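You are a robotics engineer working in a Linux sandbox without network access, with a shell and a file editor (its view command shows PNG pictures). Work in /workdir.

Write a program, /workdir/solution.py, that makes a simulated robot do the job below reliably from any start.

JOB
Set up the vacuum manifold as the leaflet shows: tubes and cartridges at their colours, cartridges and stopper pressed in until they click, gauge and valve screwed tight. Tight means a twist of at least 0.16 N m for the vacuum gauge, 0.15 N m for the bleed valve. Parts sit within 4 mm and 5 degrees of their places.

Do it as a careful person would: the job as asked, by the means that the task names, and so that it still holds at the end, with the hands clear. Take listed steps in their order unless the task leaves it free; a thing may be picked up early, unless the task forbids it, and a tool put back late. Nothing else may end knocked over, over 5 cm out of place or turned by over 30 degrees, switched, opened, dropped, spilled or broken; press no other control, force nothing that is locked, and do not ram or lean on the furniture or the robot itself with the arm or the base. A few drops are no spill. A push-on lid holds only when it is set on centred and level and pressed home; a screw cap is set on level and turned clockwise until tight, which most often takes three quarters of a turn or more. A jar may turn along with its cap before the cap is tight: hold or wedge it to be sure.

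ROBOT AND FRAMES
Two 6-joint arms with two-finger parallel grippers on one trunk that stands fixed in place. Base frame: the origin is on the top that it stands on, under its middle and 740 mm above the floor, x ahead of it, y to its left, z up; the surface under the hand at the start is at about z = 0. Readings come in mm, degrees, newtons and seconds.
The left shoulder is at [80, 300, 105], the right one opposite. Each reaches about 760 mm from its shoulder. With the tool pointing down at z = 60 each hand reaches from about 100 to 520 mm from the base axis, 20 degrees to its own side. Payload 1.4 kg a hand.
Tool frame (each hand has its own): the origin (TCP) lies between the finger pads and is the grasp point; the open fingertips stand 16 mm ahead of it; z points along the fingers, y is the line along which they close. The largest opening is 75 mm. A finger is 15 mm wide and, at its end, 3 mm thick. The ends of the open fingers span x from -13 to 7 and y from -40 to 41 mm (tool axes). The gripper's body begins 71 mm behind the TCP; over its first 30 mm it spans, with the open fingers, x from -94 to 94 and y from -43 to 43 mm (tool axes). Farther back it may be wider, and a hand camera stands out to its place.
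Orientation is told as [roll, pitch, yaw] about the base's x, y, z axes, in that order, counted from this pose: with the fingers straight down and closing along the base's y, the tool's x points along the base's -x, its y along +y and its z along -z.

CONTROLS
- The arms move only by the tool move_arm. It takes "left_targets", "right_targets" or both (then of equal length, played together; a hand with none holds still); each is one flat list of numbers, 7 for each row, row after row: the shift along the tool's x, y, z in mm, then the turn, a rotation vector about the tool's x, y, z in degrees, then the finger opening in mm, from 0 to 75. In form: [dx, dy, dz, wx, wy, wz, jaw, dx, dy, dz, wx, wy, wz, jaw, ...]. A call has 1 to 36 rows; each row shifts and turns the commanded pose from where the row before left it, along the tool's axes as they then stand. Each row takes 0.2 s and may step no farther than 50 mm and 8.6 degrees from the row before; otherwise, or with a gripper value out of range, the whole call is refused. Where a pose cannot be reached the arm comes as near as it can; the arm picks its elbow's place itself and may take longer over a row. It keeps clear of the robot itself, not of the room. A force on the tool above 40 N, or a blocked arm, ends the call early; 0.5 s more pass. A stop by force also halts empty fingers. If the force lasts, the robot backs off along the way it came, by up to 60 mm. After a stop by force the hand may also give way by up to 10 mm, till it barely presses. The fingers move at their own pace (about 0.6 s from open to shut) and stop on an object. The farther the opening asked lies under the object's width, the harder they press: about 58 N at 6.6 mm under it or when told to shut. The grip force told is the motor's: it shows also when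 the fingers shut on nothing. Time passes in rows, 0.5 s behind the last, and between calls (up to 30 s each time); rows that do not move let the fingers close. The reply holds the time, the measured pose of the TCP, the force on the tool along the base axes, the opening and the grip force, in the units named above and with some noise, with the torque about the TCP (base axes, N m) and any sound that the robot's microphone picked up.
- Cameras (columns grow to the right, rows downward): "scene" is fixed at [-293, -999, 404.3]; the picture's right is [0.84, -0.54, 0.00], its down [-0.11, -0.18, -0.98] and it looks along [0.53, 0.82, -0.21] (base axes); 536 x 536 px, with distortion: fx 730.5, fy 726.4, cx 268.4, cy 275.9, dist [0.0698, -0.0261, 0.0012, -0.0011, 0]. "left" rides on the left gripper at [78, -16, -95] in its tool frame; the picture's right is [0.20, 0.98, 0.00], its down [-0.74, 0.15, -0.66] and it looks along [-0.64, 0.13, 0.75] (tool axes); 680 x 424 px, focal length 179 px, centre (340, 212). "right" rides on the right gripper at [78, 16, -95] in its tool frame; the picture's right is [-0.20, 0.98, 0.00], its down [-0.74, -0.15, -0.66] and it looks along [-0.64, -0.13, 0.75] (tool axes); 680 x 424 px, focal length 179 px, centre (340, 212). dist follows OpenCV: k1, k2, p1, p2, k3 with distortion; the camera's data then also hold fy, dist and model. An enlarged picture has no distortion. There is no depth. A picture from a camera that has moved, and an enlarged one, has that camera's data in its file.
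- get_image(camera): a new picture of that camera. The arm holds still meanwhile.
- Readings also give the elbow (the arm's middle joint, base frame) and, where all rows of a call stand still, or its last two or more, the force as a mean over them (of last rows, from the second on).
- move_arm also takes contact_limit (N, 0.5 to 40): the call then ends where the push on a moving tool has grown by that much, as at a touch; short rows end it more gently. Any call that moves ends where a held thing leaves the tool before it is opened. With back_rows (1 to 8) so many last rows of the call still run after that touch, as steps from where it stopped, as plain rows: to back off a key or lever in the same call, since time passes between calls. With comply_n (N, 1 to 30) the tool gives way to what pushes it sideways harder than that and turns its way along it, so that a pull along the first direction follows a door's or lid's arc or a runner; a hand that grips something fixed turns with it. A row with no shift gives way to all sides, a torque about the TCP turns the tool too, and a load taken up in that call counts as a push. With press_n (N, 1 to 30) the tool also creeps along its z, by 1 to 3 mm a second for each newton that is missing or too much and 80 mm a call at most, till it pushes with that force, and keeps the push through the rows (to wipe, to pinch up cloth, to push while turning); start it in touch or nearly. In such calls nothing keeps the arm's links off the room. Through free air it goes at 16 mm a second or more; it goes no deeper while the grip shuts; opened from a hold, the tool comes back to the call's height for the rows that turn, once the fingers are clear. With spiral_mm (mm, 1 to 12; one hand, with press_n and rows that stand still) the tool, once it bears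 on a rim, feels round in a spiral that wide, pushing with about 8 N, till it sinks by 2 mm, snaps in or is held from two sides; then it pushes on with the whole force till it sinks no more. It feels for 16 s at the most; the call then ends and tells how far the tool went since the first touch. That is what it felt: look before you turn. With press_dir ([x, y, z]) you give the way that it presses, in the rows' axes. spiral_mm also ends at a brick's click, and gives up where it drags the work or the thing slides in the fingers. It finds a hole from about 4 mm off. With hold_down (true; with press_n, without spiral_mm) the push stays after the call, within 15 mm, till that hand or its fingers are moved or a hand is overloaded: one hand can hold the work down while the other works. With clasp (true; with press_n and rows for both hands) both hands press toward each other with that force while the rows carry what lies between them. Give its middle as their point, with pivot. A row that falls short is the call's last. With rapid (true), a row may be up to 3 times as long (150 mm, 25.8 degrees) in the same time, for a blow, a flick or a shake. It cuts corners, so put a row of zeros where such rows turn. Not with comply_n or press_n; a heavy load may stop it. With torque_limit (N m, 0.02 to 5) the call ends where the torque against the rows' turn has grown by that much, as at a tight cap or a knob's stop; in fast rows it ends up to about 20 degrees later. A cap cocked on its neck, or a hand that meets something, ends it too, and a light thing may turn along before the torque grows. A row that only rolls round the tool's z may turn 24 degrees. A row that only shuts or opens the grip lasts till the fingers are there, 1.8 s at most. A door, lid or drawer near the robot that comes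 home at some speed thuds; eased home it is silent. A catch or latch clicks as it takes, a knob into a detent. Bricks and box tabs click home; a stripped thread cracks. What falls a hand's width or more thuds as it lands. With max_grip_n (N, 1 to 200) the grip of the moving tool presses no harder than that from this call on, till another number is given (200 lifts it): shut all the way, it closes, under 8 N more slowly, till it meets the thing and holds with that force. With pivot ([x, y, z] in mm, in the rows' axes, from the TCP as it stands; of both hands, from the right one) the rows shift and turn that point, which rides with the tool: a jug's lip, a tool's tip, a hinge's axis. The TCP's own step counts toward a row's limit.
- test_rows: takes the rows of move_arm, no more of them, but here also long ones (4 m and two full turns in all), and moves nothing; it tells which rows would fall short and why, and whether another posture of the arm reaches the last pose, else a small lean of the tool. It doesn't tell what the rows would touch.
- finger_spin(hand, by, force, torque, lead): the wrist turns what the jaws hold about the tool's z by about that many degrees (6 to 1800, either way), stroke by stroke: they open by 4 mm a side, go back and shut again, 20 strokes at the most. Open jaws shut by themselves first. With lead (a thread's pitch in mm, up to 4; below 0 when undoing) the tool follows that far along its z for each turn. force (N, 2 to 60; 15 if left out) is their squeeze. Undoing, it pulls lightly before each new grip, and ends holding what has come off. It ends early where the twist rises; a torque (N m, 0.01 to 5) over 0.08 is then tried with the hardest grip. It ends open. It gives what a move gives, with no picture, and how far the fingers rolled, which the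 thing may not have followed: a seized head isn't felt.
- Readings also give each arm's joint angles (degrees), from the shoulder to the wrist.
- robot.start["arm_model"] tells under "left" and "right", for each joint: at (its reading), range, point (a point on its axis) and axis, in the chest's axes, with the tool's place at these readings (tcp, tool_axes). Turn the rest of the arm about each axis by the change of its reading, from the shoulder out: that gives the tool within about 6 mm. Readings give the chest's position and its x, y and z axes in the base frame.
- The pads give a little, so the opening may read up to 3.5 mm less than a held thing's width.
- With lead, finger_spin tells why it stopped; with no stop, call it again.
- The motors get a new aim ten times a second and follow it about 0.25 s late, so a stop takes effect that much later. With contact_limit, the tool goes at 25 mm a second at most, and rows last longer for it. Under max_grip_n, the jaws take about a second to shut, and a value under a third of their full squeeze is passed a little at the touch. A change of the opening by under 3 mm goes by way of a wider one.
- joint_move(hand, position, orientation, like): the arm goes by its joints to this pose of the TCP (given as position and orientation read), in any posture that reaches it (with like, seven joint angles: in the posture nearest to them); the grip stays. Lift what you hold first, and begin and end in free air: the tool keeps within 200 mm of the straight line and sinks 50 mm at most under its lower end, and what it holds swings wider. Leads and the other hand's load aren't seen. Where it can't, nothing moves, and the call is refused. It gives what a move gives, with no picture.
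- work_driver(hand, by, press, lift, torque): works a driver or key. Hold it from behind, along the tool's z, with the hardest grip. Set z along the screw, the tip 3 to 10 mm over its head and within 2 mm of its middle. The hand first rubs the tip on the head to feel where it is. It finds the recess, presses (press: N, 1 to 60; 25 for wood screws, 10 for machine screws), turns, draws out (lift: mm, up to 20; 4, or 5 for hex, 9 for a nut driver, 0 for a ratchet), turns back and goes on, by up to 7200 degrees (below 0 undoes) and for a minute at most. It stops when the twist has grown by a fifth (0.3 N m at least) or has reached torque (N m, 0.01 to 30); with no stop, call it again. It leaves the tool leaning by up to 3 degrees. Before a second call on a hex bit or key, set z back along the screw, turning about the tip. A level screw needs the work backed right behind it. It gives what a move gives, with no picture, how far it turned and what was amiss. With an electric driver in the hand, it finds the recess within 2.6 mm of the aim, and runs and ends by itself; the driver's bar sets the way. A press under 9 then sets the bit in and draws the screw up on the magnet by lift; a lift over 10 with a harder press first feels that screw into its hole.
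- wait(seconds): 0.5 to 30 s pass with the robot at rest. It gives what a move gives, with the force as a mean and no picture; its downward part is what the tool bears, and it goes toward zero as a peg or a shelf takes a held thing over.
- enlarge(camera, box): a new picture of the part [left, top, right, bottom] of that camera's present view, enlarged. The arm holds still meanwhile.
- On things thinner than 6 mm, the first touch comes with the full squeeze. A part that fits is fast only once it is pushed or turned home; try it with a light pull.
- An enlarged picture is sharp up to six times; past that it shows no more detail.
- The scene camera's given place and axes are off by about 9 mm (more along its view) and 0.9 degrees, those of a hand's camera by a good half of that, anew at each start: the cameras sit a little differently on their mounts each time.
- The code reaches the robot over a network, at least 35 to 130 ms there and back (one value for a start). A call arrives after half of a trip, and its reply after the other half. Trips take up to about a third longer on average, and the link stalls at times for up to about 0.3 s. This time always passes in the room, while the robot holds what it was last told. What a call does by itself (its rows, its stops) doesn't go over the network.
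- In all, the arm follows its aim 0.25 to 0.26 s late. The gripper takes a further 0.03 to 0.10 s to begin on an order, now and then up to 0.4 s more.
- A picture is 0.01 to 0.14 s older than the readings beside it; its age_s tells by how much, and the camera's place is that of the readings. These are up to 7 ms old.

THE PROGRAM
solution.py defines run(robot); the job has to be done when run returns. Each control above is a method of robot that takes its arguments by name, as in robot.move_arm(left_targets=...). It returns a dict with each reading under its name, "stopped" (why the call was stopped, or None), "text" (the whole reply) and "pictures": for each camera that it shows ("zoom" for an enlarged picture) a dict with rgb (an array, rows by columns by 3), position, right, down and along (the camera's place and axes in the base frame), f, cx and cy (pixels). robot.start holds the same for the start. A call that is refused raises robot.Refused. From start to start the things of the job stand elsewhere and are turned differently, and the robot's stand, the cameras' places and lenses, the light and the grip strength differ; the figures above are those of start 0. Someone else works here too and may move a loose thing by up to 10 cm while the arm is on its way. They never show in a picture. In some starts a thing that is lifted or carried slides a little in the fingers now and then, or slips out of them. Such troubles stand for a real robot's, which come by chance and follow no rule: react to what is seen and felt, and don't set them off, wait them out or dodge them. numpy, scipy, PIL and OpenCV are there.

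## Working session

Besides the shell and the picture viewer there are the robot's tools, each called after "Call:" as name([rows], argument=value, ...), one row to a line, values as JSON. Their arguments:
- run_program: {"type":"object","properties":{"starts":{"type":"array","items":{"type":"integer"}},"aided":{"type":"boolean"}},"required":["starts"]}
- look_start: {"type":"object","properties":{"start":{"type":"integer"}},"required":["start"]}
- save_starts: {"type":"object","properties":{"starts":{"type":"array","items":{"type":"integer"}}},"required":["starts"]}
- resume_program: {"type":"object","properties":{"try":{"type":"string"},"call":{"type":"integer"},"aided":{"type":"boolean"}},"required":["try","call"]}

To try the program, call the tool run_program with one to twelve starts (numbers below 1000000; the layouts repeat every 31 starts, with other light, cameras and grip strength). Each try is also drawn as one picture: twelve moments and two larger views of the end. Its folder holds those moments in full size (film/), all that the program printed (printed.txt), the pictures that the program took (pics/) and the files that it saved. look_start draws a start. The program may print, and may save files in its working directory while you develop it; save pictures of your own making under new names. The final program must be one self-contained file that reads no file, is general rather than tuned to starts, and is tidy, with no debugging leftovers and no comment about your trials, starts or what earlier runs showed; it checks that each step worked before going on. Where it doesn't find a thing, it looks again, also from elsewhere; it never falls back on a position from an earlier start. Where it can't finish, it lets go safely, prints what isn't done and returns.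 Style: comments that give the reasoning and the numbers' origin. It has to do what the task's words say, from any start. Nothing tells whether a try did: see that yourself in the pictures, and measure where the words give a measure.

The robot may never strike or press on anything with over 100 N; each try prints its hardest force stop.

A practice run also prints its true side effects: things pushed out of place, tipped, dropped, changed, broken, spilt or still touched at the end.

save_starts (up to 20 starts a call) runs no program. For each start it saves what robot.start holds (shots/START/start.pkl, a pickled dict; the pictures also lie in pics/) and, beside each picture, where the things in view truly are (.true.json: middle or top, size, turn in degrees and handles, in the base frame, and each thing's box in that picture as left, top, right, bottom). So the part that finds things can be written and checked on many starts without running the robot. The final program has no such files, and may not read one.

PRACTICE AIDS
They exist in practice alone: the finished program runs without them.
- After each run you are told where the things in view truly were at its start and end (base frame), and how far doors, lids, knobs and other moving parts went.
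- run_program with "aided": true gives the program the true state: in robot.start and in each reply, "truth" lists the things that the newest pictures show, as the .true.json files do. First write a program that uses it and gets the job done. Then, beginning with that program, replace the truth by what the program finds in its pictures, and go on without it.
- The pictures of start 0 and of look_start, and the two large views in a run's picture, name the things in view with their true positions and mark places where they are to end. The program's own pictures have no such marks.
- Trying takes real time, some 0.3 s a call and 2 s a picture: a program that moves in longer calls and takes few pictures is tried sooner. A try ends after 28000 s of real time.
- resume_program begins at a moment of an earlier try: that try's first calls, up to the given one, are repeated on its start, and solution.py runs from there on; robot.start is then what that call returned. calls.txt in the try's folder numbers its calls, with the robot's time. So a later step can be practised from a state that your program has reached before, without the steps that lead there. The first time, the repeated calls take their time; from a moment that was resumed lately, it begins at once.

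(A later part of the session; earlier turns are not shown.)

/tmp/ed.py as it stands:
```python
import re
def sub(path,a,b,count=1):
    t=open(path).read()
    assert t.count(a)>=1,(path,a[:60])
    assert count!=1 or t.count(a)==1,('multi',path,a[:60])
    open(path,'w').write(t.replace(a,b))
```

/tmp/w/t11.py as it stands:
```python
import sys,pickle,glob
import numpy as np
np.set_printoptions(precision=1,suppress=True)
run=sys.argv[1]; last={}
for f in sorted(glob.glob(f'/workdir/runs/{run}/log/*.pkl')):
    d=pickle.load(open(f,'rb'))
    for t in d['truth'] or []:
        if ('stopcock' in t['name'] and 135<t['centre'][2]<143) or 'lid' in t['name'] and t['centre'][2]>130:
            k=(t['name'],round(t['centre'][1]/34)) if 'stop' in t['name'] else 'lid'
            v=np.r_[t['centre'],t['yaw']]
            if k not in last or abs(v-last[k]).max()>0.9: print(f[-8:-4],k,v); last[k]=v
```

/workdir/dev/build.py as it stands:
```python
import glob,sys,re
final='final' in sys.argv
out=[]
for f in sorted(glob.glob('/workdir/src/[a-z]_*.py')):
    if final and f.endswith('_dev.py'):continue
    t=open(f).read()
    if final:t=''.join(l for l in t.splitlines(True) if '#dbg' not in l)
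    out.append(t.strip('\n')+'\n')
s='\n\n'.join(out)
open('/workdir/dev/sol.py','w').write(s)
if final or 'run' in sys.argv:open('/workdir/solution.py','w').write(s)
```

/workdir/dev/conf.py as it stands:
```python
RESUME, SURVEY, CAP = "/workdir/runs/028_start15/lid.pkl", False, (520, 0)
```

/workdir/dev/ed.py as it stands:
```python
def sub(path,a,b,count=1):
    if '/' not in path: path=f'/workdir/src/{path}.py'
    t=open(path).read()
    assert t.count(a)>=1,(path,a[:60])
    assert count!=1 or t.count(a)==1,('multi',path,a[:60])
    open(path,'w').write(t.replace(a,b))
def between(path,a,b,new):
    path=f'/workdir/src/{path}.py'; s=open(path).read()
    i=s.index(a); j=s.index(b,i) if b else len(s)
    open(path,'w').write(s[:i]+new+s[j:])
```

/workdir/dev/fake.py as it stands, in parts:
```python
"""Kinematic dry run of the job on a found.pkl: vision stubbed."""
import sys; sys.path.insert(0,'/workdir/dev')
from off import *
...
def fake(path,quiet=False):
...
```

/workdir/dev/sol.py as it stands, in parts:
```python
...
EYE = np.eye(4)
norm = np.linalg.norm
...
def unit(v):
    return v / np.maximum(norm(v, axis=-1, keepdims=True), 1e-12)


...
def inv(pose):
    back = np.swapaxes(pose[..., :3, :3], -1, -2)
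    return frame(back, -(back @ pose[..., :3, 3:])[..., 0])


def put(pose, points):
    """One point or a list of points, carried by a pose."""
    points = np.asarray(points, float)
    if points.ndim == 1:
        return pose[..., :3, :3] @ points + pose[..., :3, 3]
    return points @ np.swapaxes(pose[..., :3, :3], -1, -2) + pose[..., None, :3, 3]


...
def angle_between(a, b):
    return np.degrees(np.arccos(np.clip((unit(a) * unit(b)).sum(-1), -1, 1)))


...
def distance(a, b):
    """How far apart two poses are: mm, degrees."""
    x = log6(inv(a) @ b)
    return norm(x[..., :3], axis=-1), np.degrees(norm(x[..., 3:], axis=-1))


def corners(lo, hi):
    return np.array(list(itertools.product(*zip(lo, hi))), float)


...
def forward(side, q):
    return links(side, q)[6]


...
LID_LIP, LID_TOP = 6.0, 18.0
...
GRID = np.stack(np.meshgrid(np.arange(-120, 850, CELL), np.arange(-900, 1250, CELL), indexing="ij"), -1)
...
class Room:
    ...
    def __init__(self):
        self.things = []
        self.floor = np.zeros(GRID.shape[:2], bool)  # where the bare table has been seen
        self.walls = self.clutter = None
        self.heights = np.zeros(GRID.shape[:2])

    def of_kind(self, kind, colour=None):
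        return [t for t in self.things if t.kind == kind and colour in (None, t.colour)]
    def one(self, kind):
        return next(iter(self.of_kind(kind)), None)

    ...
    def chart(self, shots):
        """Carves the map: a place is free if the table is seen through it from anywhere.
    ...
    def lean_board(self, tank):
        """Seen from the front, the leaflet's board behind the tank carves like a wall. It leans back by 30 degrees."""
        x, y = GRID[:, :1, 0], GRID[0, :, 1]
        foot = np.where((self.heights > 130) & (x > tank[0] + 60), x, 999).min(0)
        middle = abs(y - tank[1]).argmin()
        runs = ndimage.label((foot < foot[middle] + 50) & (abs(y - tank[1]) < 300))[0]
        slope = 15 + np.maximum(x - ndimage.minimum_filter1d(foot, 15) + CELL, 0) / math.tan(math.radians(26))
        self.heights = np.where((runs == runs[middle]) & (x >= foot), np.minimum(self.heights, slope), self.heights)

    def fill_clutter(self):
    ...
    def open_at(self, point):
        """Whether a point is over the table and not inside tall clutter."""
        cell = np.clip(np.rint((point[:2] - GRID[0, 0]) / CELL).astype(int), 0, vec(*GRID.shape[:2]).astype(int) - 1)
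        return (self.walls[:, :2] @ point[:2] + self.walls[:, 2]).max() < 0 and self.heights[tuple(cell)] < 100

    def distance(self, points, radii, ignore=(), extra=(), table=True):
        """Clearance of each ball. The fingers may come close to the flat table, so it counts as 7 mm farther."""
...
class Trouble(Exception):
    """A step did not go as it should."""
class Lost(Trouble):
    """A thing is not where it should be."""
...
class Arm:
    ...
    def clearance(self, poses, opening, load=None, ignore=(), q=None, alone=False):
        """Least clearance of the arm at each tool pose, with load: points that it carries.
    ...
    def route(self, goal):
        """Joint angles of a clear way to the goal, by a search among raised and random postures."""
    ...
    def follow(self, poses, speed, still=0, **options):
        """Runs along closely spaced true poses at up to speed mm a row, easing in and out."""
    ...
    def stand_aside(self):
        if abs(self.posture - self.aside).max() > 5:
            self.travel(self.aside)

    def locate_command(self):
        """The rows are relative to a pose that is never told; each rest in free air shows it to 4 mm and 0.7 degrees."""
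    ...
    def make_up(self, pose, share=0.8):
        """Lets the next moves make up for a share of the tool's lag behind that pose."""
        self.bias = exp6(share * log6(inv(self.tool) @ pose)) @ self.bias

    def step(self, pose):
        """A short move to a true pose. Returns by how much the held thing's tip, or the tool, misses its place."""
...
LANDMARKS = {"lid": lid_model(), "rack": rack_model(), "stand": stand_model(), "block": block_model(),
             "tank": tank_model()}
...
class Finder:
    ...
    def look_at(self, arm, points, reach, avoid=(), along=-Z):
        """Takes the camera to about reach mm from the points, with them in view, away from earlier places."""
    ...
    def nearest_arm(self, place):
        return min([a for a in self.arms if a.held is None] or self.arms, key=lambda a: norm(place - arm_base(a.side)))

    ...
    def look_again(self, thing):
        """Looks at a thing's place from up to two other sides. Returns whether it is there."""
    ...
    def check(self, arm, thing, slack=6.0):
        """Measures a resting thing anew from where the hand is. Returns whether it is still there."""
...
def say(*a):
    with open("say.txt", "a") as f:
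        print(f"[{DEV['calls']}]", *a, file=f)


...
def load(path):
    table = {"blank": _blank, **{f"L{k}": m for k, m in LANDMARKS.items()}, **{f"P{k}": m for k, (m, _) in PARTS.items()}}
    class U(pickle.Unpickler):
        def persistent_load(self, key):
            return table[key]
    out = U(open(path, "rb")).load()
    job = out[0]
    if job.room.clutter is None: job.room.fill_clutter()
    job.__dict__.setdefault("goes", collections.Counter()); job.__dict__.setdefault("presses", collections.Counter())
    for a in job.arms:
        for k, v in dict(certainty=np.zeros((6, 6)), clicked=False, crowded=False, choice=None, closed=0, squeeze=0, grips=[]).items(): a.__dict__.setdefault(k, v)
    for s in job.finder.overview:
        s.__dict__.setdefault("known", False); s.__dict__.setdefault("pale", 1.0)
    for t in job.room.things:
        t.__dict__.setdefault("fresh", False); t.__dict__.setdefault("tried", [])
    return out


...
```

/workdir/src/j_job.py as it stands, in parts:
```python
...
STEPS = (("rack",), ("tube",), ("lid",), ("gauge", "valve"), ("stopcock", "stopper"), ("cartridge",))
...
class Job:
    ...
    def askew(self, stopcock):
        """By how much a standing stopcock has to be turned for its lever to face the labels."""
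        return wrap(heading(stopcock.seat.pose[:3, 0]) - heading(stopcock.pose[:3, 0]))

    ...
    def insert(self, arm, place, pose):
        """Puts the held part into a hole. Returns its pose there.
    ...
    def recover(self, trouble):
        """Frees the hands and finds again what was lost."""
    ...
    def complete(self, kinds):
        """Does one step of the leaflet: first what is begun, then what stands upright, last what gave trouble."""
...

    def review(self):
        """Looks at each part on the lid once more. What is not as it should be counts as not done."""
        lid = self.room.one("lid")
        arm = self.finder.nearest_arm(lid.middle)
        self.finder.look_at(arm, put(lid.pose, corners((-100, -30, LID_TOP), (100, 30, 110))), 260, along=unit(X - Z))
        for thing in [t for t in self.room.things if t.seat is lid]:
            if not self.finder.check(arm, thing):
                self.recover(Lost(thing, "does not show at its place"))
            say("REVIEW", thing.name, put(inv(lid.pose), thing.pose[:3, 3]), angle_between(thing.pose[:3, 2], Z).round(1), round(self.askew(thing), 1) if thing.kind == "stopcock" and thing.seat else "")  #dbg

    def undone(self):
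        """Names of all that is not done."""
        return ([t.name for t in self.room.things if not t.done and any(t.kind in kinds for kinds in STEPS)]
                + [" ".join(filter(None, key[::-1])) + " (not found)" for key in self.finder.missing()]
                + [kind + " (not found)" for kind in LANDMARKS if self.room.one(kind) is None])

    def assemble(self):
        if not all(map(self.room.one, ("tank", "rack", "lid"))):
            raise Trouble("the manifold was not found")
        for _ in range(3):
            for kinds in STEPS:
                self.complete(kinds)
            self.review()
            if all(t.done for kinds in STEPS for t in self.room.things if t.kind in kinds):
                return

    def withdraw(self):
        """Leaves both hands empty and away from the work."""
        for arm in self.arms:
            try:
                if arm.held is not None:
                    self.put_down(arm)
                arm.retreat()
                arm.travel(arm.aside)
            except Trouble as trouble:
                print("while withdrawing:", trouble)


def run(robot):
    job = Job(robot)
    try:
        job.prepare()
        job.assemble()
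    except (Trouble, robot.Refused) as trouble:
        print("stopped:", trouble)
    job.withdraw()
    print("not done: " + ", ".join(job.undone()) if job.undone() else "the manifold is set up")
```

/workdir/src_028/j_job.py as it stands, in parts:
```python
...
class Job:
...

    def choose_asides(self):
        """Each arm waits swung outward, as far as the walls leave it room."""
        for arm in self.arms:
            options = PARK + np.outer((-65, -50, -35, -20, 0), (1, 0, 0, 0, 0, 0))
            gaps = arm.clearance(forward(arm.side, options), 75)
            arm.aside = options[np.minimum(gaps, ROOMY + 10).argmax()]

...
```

View /tmp/w/m.png

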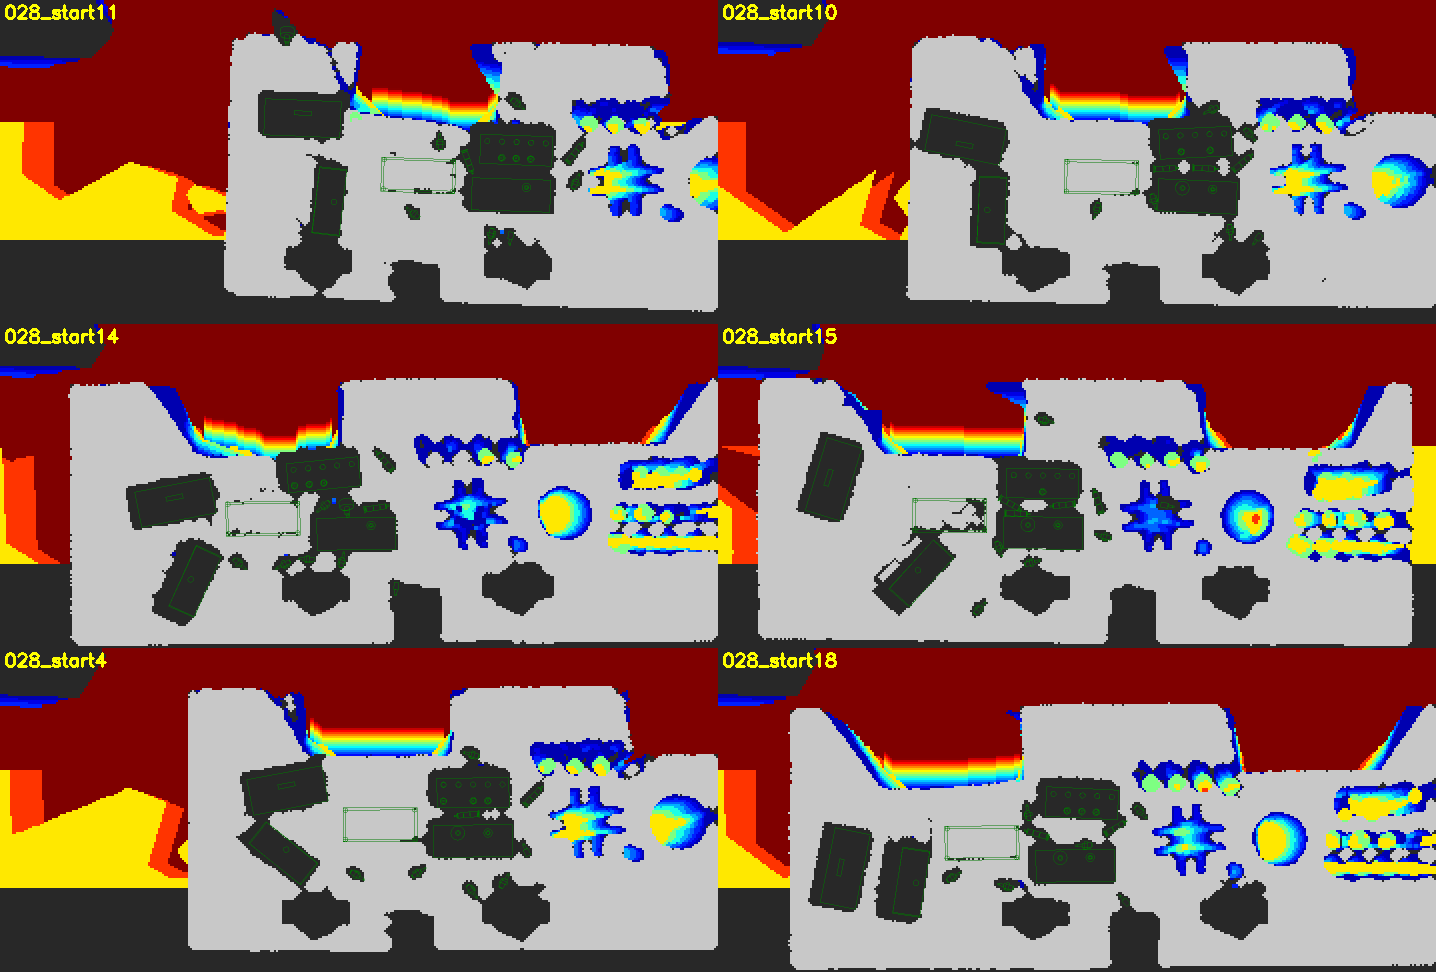

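```bash
cd /workdir; for r in 028_start14 028_start18 028_start10; do echo == $r; grep REVIEW runs/$r/say.txt | cut -c1-110; python3 /tmp/w/t11.py $r | tail -8 | cut -c1-200; done
```

```text
== 028_start14
[1073] REVIEW blue cartridge [ 17.6 -19.   40.3] 0.6 
[1075] REVIEW purple cartridge [ 51.4 -18.7  40. ] 0.3 
[1077] REVIEW valve [76.2 23.8  7.2] 0.7 
[1079] REVIEW green cartridge [-16.7 -18.6  40.2] 1.8 
[1081] REVIEW gauge [-75.8  25.    7.5] 0.8 
[1083] REVIEW stopcock [-16.7 -19.2  -0.5] 0.1 -0.5
[1085] REVIEW red cartridge [-84.3 -18.8  40.1] 0.7 
[1087] REVIEW stopcock [ 17.1 -19.4  -0.6] 0.5 3.2
[1089] REVIEW stopcock [-84.7 -18.8  -1.2] 0.1 -0.2
[1091] REVIEW stopcock [ 50.9 -18.8  -0.9] 0.3 -0.1
[1093] REVIEW stopcock [-51.1 -18.2  -1.4] 0.2 -0.1
[1095] REVIEW stopper [ 85.4 -20.5  -0. ] 1.4 
[1097] REVIEW yellow cartridge [-50.9 -18.9  39.9] 0.3 
0262 lid [279. 461. 138. -90.]
0262 ('stopcock', 13) [260. 444. 140. -93.]
0262 ('stopcock', 14) [260. 478. 140. -90.]
0269 ('stopcock', 12) [259. 409. 140.   8.]
0273 ('stopcock', 12) [260. 410. 140. -26.]
0277 ('stopcock', 12) [260. 410. 140. -90.]
0308 ('stopcock', 14) [260. 478. 140. -89.]
0315 ('stopcock', 16) [260. 545. 140. -90.]
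== 028_start18
[1053] REVIEW red cartridge [-84.6 -19.1  40.1] 1.3 
[1055] REVIEW blue cartridge [ 17.2 -18.8  39.5] 0.4 
[1057] REVIEW purple cartridge [ 51.5 -18.7  39.8] 0.9 
[1059] REVIEW gauge [-75.7  24.1   7.4] 0.9 
[1061] REVIEW valve [76.3 24.1  7. ] 0.4 
[1063] REVIEW yellow cartridge [-50.5 -19.3  40.1] 2.1 
[1065] REVIEW stopcock [-84.8 -18.7  -1.3] 0.2 1.5
[1067] REVIEW stopper [ 85.1 -19.2  -0.5] 0.6 
[1069] REVIEW green cartridge [-17.  -18.7  39.5] 0.8 
[1071] REVIEW stopcock [-50.6 -19.1  -1.3] 0.1 0.4
[1073] REVIEW stopcock [-17.1 -19.1  -0.9] 0.2 0.7
[1075] REVIEW stopcock [ 50.9 -19.   -1.1] 0.2 0.0
[1077] REVIEW stopcock [ 17.  -18.9  -0.8] 0.3 -0.4
0316 ('stopcock', 12) [260. 410. 140. -89.]
0324 ('stopcock', 16) [259. 546. 140. -91.]
0332 ('stopcock', 13) [259. 444. 140. -89.]
0340 ('stopcock', 12) [259. 410. 140. -90.]
0347 ('stopcock', 15) [259. 512. 140. -90.]
0347 ('stopcock', 13) [260. 444. 140. -89.]
0347 ('stopcock', 12) [260. 410. 140. -90.]
0354 ('stopcock', 14) [259. 478. 140. -91.]
== 028_start10
0275 ('stopcock', 6) [309. 195. 140. -89.]
0275 ('stopcock', 5) [309. 161. 140. -90.]
0275 ('stopcock', 2) [309.  59. 140. -89.]
0286 ('stopcock', 4) [309. 127. 140.  11.]
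0290 ('stopcock', 4) [309. 127. 140. -87.]
0298 ('stopcock', 6) [309. 195. 140. -88.]
0306 ('stopcock', 3) [309.  93. 140. -85.]
0313 ('stopcock', 2) [309.  59. 140. -90.]
```

```bash
cd /workdir; cat > /tmp/w/e8.py <<'EOF'
import sys; sys.path.insert(0,'/workdir/dev')
from ed import *
sub('e_room','''        self.heights = np.zeros(GRID.shape[:2])

''','''        self.heights, self.board = np.zeros(GRID.shape[:2]), np.zeros(GRID.shape[:2], bool)

''')
sub('e_room','''        self.heights = np.where((runs == runs[middle]) & (x >= foot), np.minimum(self.heights, slope), self.heights)
''','''        self.board = (runs == runs[middle]) & (x >= foot) & (self.heights > 100)
        self.heights = np.where(self.board, np.minimum(self.heights, slope), self.heights)
''')
sub('e_room','''        return (self.walls[:, :2] @ point[:2] + self.walls[:, 2]).max() < 0 and self.heights[tuple(cell)] < 100
''','''        return ((self.walls[:, :2] @ point[:2] + self.walls[:, 2]).max() < 0 and self.heights[tuple(cell)] < 100
                and not self.board[tuple(cell)])
''')
between('f_arm','''        for _ in range(3):
            path = self.route(q)''','''    def choose_aside''','''        for _ in range(3):
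            path = self.route(q)
            dense = np.vstack([np.linspace(a, b, 2 + int(abs(a - b).max() / 2))[1:] for a, b in zip(path, path[1:])])
            poses = forward(self.side, dense)
            gaps = self.clearance(poses, self.width, self.load, q=dense)
            roomy = np.flatnonzero(gaps > 9)
            if not len(roomy):
                return self.edge(poses)
            self.edge(poses[:roomy[0]])
            self.bias, main = EYE, slice(roomy[0], roomy[-1] + 1)
            # The faster it goes, the more it cuts corners.
            reply = self.follow(poses[main], np.clip(2 * ndimage.minimum_filter1d(gaps, 5)[main], 8, 40), still=2)
            if reply["stopped"] and (reply["stopped"] != "out of reach" or self.crowded):
                break
            if not reply["stopped"]:
                self.locate_command()
                if distance(self.tool, poses[roomy[-1]])[0] < 22:
                    if main.stop < len(poses) or self.held is not None and self.held.kind in LANDMARKS:  # these sag
                        self.make_up(poses[roomy[-1]], 0.6)
                    return self.edge(poses[main.stop:])
        raise Trouble(f"the {self.name} arm was stopped on its way: {reply['stopped']}")

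    def edge(self, poses):
        """Goes along a tight stretch of a way in steps of about 15 mm, each making up for the lag of the last."""
        gaps, twists = distance(np.concatenate([[self.tool], poses])[:-1], poses) if len(poses) else (0, 0)
        counts = np.cumsum(np.maximum(gaps, 2.5 * twists)) // 15
        for pose in poses[np.diff(counts, append=np.inf)[:len(poses)] > 0]:
            if norm(self.step(pose)) > 20:
                raise Trouble(f"something holds the {self.name} hand back")
            self.make_up(pose, 0.6)

''')
between('j_job','''    def review(self):''','''    def undone''','''    def review(self, kinds, slack):
        """Looks at the parts on the lid once more: a neighbour may have been bumped. A lever may be askew by slack."""
        lid = self.room.one("lid")
        arm = self.finder.nearest_arm(lid.middle)
        with contextlib.suppress(Trouble):
            arm.other.stand_aside()
            self.finder.look_at(arm, put(lid.pose, corners((-100, -30, LID_TOP), (100, 30, 110))), 240, along=unit(X - Z))
        for thing in [t for t in self.room.things if t.seat is lid and t.kind in kinds]:
            if not self.finder.check(arm, thing):
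                self.recover(Lost(thing, "does not show at its place"))
            elif thing.kind == "stopcock" and abs(self.askew(thing)) > slack and self.finder.look_again(thing):
                thing.done = abs(self.askew(thing)) <= slack
            say("REVIEW", thing.name, put(inv(lid.pose), thing.pose[:3, 3]), angle_between(thing.pose[:3, 2], Z).round(1), round(self.askew(thing), 1) if thing.kind == "stopcock" and thing.seat else "")  #dbg

''')
between('j_job','''        for _ in range(3):
            for kinds in STEPS:''','''    def withdraw''','''        for _ in range(3):
            for kinds in STEPS:
                if "cartridge" in kinds:  # under them the levers are hard to get at
                    self.review(("stopcock",), 3.0)
                    self.complete(("stopcock",))
                self.complete(kinds)
            self.review(sum(STEPS[3:], ()), 4.5)
            if not self.undone():
                return

''')
sub('y_dev','''    job.__dict__.setdefault("goes"''','''    job.room.__dict__.setdefault("board", np.zeros(GRID.shape[:2], bool))
    job.__dict__.setdefault("goes"''')
EOF
python3 /tmp/w/e8.py; grep -n "def undone" -A6 src/j_job.py; cat dev/fake.py | head -80
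```

```text
461:    def undone(self):
462-        """Names of all that is not done."""
463-        return ([t.name for t in self.room.things if not t.done and any(t.kind in kinds for kinds in STEPS)]
464-                + [" ".join(filter(None, key[::-1])) + " (not found)" for key in self.finder.missing()]
465-                + [kind + " (not found)" for kind in LANDMARKS if self.room.one(kind) is None])
466-
467-    def assemble(self):
"""Kinematic dry run of the job on a found.pkl: vision stubbed."""
import sys; sys.path.insert(0,'/workdir/dev')
from off import *
import os,time,traceback
os.makedirs('/tmp/w/fake',exist_ok=True); os.chdir('/tmp/w/fake')
class Refused(Exception): pass
class Fake:
    Refused=Refused; start={}
    def __init__(s,job):
        s.job=job; s.pose={a.name:a.command for a in job.arms}; s.w={a.name:a.width for a in job.arms}; s.strokes=0; s.rows=0
    def move_arm(s,**kw):
        name='left' if 'left_targets' in kw else 'right'; rows=np.reshape(kw[name+'_targets'],(-1,7)); stopped=None
        arm=[a for a in s.job.arms if a.name==name][0]
        assert len(rows)<=36
        if 'torque_limit' in kw:
            s.strokes+=1
            if s.strokes%11==0: rows=rows[:3]; stopped='torque'
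        for r in rows:
            assert norm(r[:3])<=50 and norm(r[3:6])<=8.6,r
            nxt=s.pose[name]@exp6(np.r_[r[:3],np.radians(r[3:6])]); s.rows+=1
            if margin(inverse(arm.side,nxt))<-10:
                print('   UNREACHABLE',DEV['calls'],inverse(arm.side,s.pose[name]),[f.name for f in traceback.extract_stack()[-8:-2]],nxt[:3,3].round(),margin(inverse(arm.side,s.pose[name]))); stopped='out of reach'; break
            s.pose[name]=nxt
        s.w[name]=rows[-1,6] if rows[-1,6]>0 else getattr(s,'width',0)
        out=dict(stopped=stopped,text='heard: snap' if arm.held is not None and arm.held.kind in('stopper','cartridge') and s.snap else '',time=0)
        for a in s.job.arms:
            p=s.pose[a.name]; q=np.nan_to_num(inverse(a.side,p))
            out.update({a.name+'_position':p[:3,3],a.name+'_orientation':Rotation.from_matrix((p@inv(TOOL_DOWN))[:3,:3]).as_euler('xyz',degrees=True),
              a.name+'_joint angles':np.insert(q,2,0),a.name+'_width':s.w[a.name],a.name+'_grasp_force':50,a.name+'_contact_force':[0,0,0],a.name+'_ft_torque':[0,0,.4]})
        return out
    snap=True
def fake(path,quiet=False):
    job=load(path)[0]; DEV['calls']=0
    open('say.txt','w').close()
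    f=Fake(job); r=Counted(f)
    for a in job.arms: a.robot=r; a.note=lambda *a: None
    F=job.finder
    F.check=lambda *a,**k: True; F.check_grip=lambda *a,**k: True; F.check_large=lambda arm,t,*a: Fit(t.pose); F.take_aim=lambda arm,seat,pose: pose
    F.refind=lambda *a: None; F.acquaint=lambda *a: None; F.missing=lambda: []
    pick=job.pick
    def p(arm,thing,grip,tool):
        f.width=(grip.width or 15)-1; c=DEV.get('cost',(0,))[0]
        if not quiet or c>10: print(f"  {DEV['calls']} {thing.name} cost {c:.1f} {arm.name} slant {grip.slant:.0f} w {grip.width:.0f} at",thing.middle.round())
        DEV['cost']=(0,)
        return pick(arm,thing,grip,tool)
    job.pick=p
    DEV['mark']=lambda *a: None; sol.dump=lambda *a,**k: None
    t=time.time()
    try:
        [a.choose_aside() for a in job.arms]; job.assemble(); job.withdraw()
    except Trouble as e: print('STOP',e)
    print(path.split('/')[-2],'calls',DEV['calls'],'rows',f.rows,'cpu',round(time.time()-t))
    return job
if __name__=='__main__':
    for r in sys.argv[1:]:
        if r!='-q': fake('/workdir/runs/'+r+('' if r.endswith('pkl') else '/found.pkl'),'-q' in sys.argv)
```

```bash
cd /workdir; cat > /tmp/w/e9.py <<'EOF'
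import sys; sys.path.insert(0,'/workdir/dev')
from ed import *
sub('j_job','''for kind in LANDMARKS if self.room.one(kind) is None])''','''for kind in ("tank", "rack", "lid") if self.room.one(kind) is None])''')
sub('/workdir/dev/fake.py',"""    open('say.txt','w').close()
""","""    open('say.txt','w').close()
    if job.finder.overview and 'found' in path: job.room.chart(job.finder.overview)
""")
EOF
python3 /tmp/w/e9.py; echo 'RESUME, SURVEY = None, False' > dev/conf.py; python3 dev/build.py; (python3 dev/fake.py -q 028_start11 028_start15 028_start10 > /tmp/w/a.txt 2>&1 &  python3 dev/fake.py -q 028_start18 028_start4 028_start7 > /tmp/w/b.txt 2>&1; wait); cat /tmp/w/a.txt /tmp/w/b.txt | cut -c1-200
```

```text
  211 gauge cost 15.0 left slant 0 w 0 at [741. 393.  16.]
  327 stopcock cost 12.6 left slant 0 w 0 at [428. -66.   7.]
  374 stopcock cost 11.6 right slant 75 w 22 at [ 143. -218.    7.]
  452 stopcock cost 16.7 right slant 0 w 0 at [ 539. -300.    6.]
  497 stopper cost 15.4 right slant 0 w 0 at [ 136. -277.    7.]
  605 yellow cartridge cost 17.6 right slant 0 w 0 at [ 366. -151.    9.]
028_start11 calls 642 rows 3642 cpu 81
  301 stopcock cost 12.2 left slant 0 w 0 at [176. 410.   7.]
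  348 stopcock cost 11.3 right slant 0 w 0 at [137. 310.   7.]
  429 stopper cost 12.4 left slant 0 w 0 at [306. -95.   8.]
  466 stopcock cost 15.4 left slant 0 w 0 at [562. 269.   5.]
  530 red cartridge cost 17.6 right slant 0 w 0 at [309. 221.   9.]
  581 blue cartridge cost 21.8 left slant 0 w 0 at [283. 355.   9.]
  615 yellow cartridge cost 20.7 left slant 0 w 0 at [312. 376.   9.]
028_start15 calls 653 rows 3477 cpu 101
  304 stopcock cost 10.2 right slant 0 w 0 at [ 521. -224.    6.]
  352 stopcock cost 11.2 right slant 0 w 0 at [ 155. -282.    7.]
  408 stopcock cost 16.2 left slant 0 w 0 at [246. -54.   7.]
  456 stopcock cost 12.5 right slant 83 w 22 at [ 447. -343.    6.]
  504 stopper cost 11.1 right slant 0 w 0 at [ 133. -362.    7.]
  577 purple cartridge cost 10.9 left slant -50 w 16 at [ 347. -208.    9.]
  595 green cartridge cost 10.2 right slant -50 w 16 at [ 365. -321.    9.]
  613 yellow cartridge cost 18.6 right slant 115 w 16 at [346. -91.   9.]
  628 yellow cartridge cost 11.2 left slant -50 w 16 at [192. 145.   9.]
028_start10 calls 649 rows 3697 cpu 81
  253 stopcock cost 12.3 right slant 0 w 0 at [260. 156.   7.]
  348 stopper cost 16.1 right slant 0 w 0 at [96. 36.  7.]
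  416 stopcock cost 10.9 left slant 0 w 0 at [358. 324.   7.]
  461 stopcock cost 11.6 left slant 0 w 0 at [138. 392.   7.]
  586 green cartridge cost 11.1 left slant -50 w 16 at [313.  60.   9.]
028_start18 calls 608 rows 3138 cpu 78
  551 blue cartridge cost 15.8 right slant -80 w 16 at [ 351. -146.    9.]
  584 green cartridge cost 10.2 right slant -50 w 16 at [ 409. -347.    9.]
028_start4 calls 607 rows 3237 cpu 64
  226 valve cost 17.3 right slant 0 w 0 at [ 350. -478.   12.]
  305 stopcock cost 11.3 right slant 0 w 0 at [ 429. -162.    7.]
  612 yellow cartridge cost 17.3 right slant 0 w 0 at [ 355. -242.    9.]
  648 green cartridge cost 14.9 right slant 92 w 16 at [ 370. -526.    9.]
028_start7 calls 687 rows 3478 cpu 93
```

```bash
cd /workdir; python3 dev/build.py run; rm -rf src_031; cp -r src src_031
```

```text
(no output)
```

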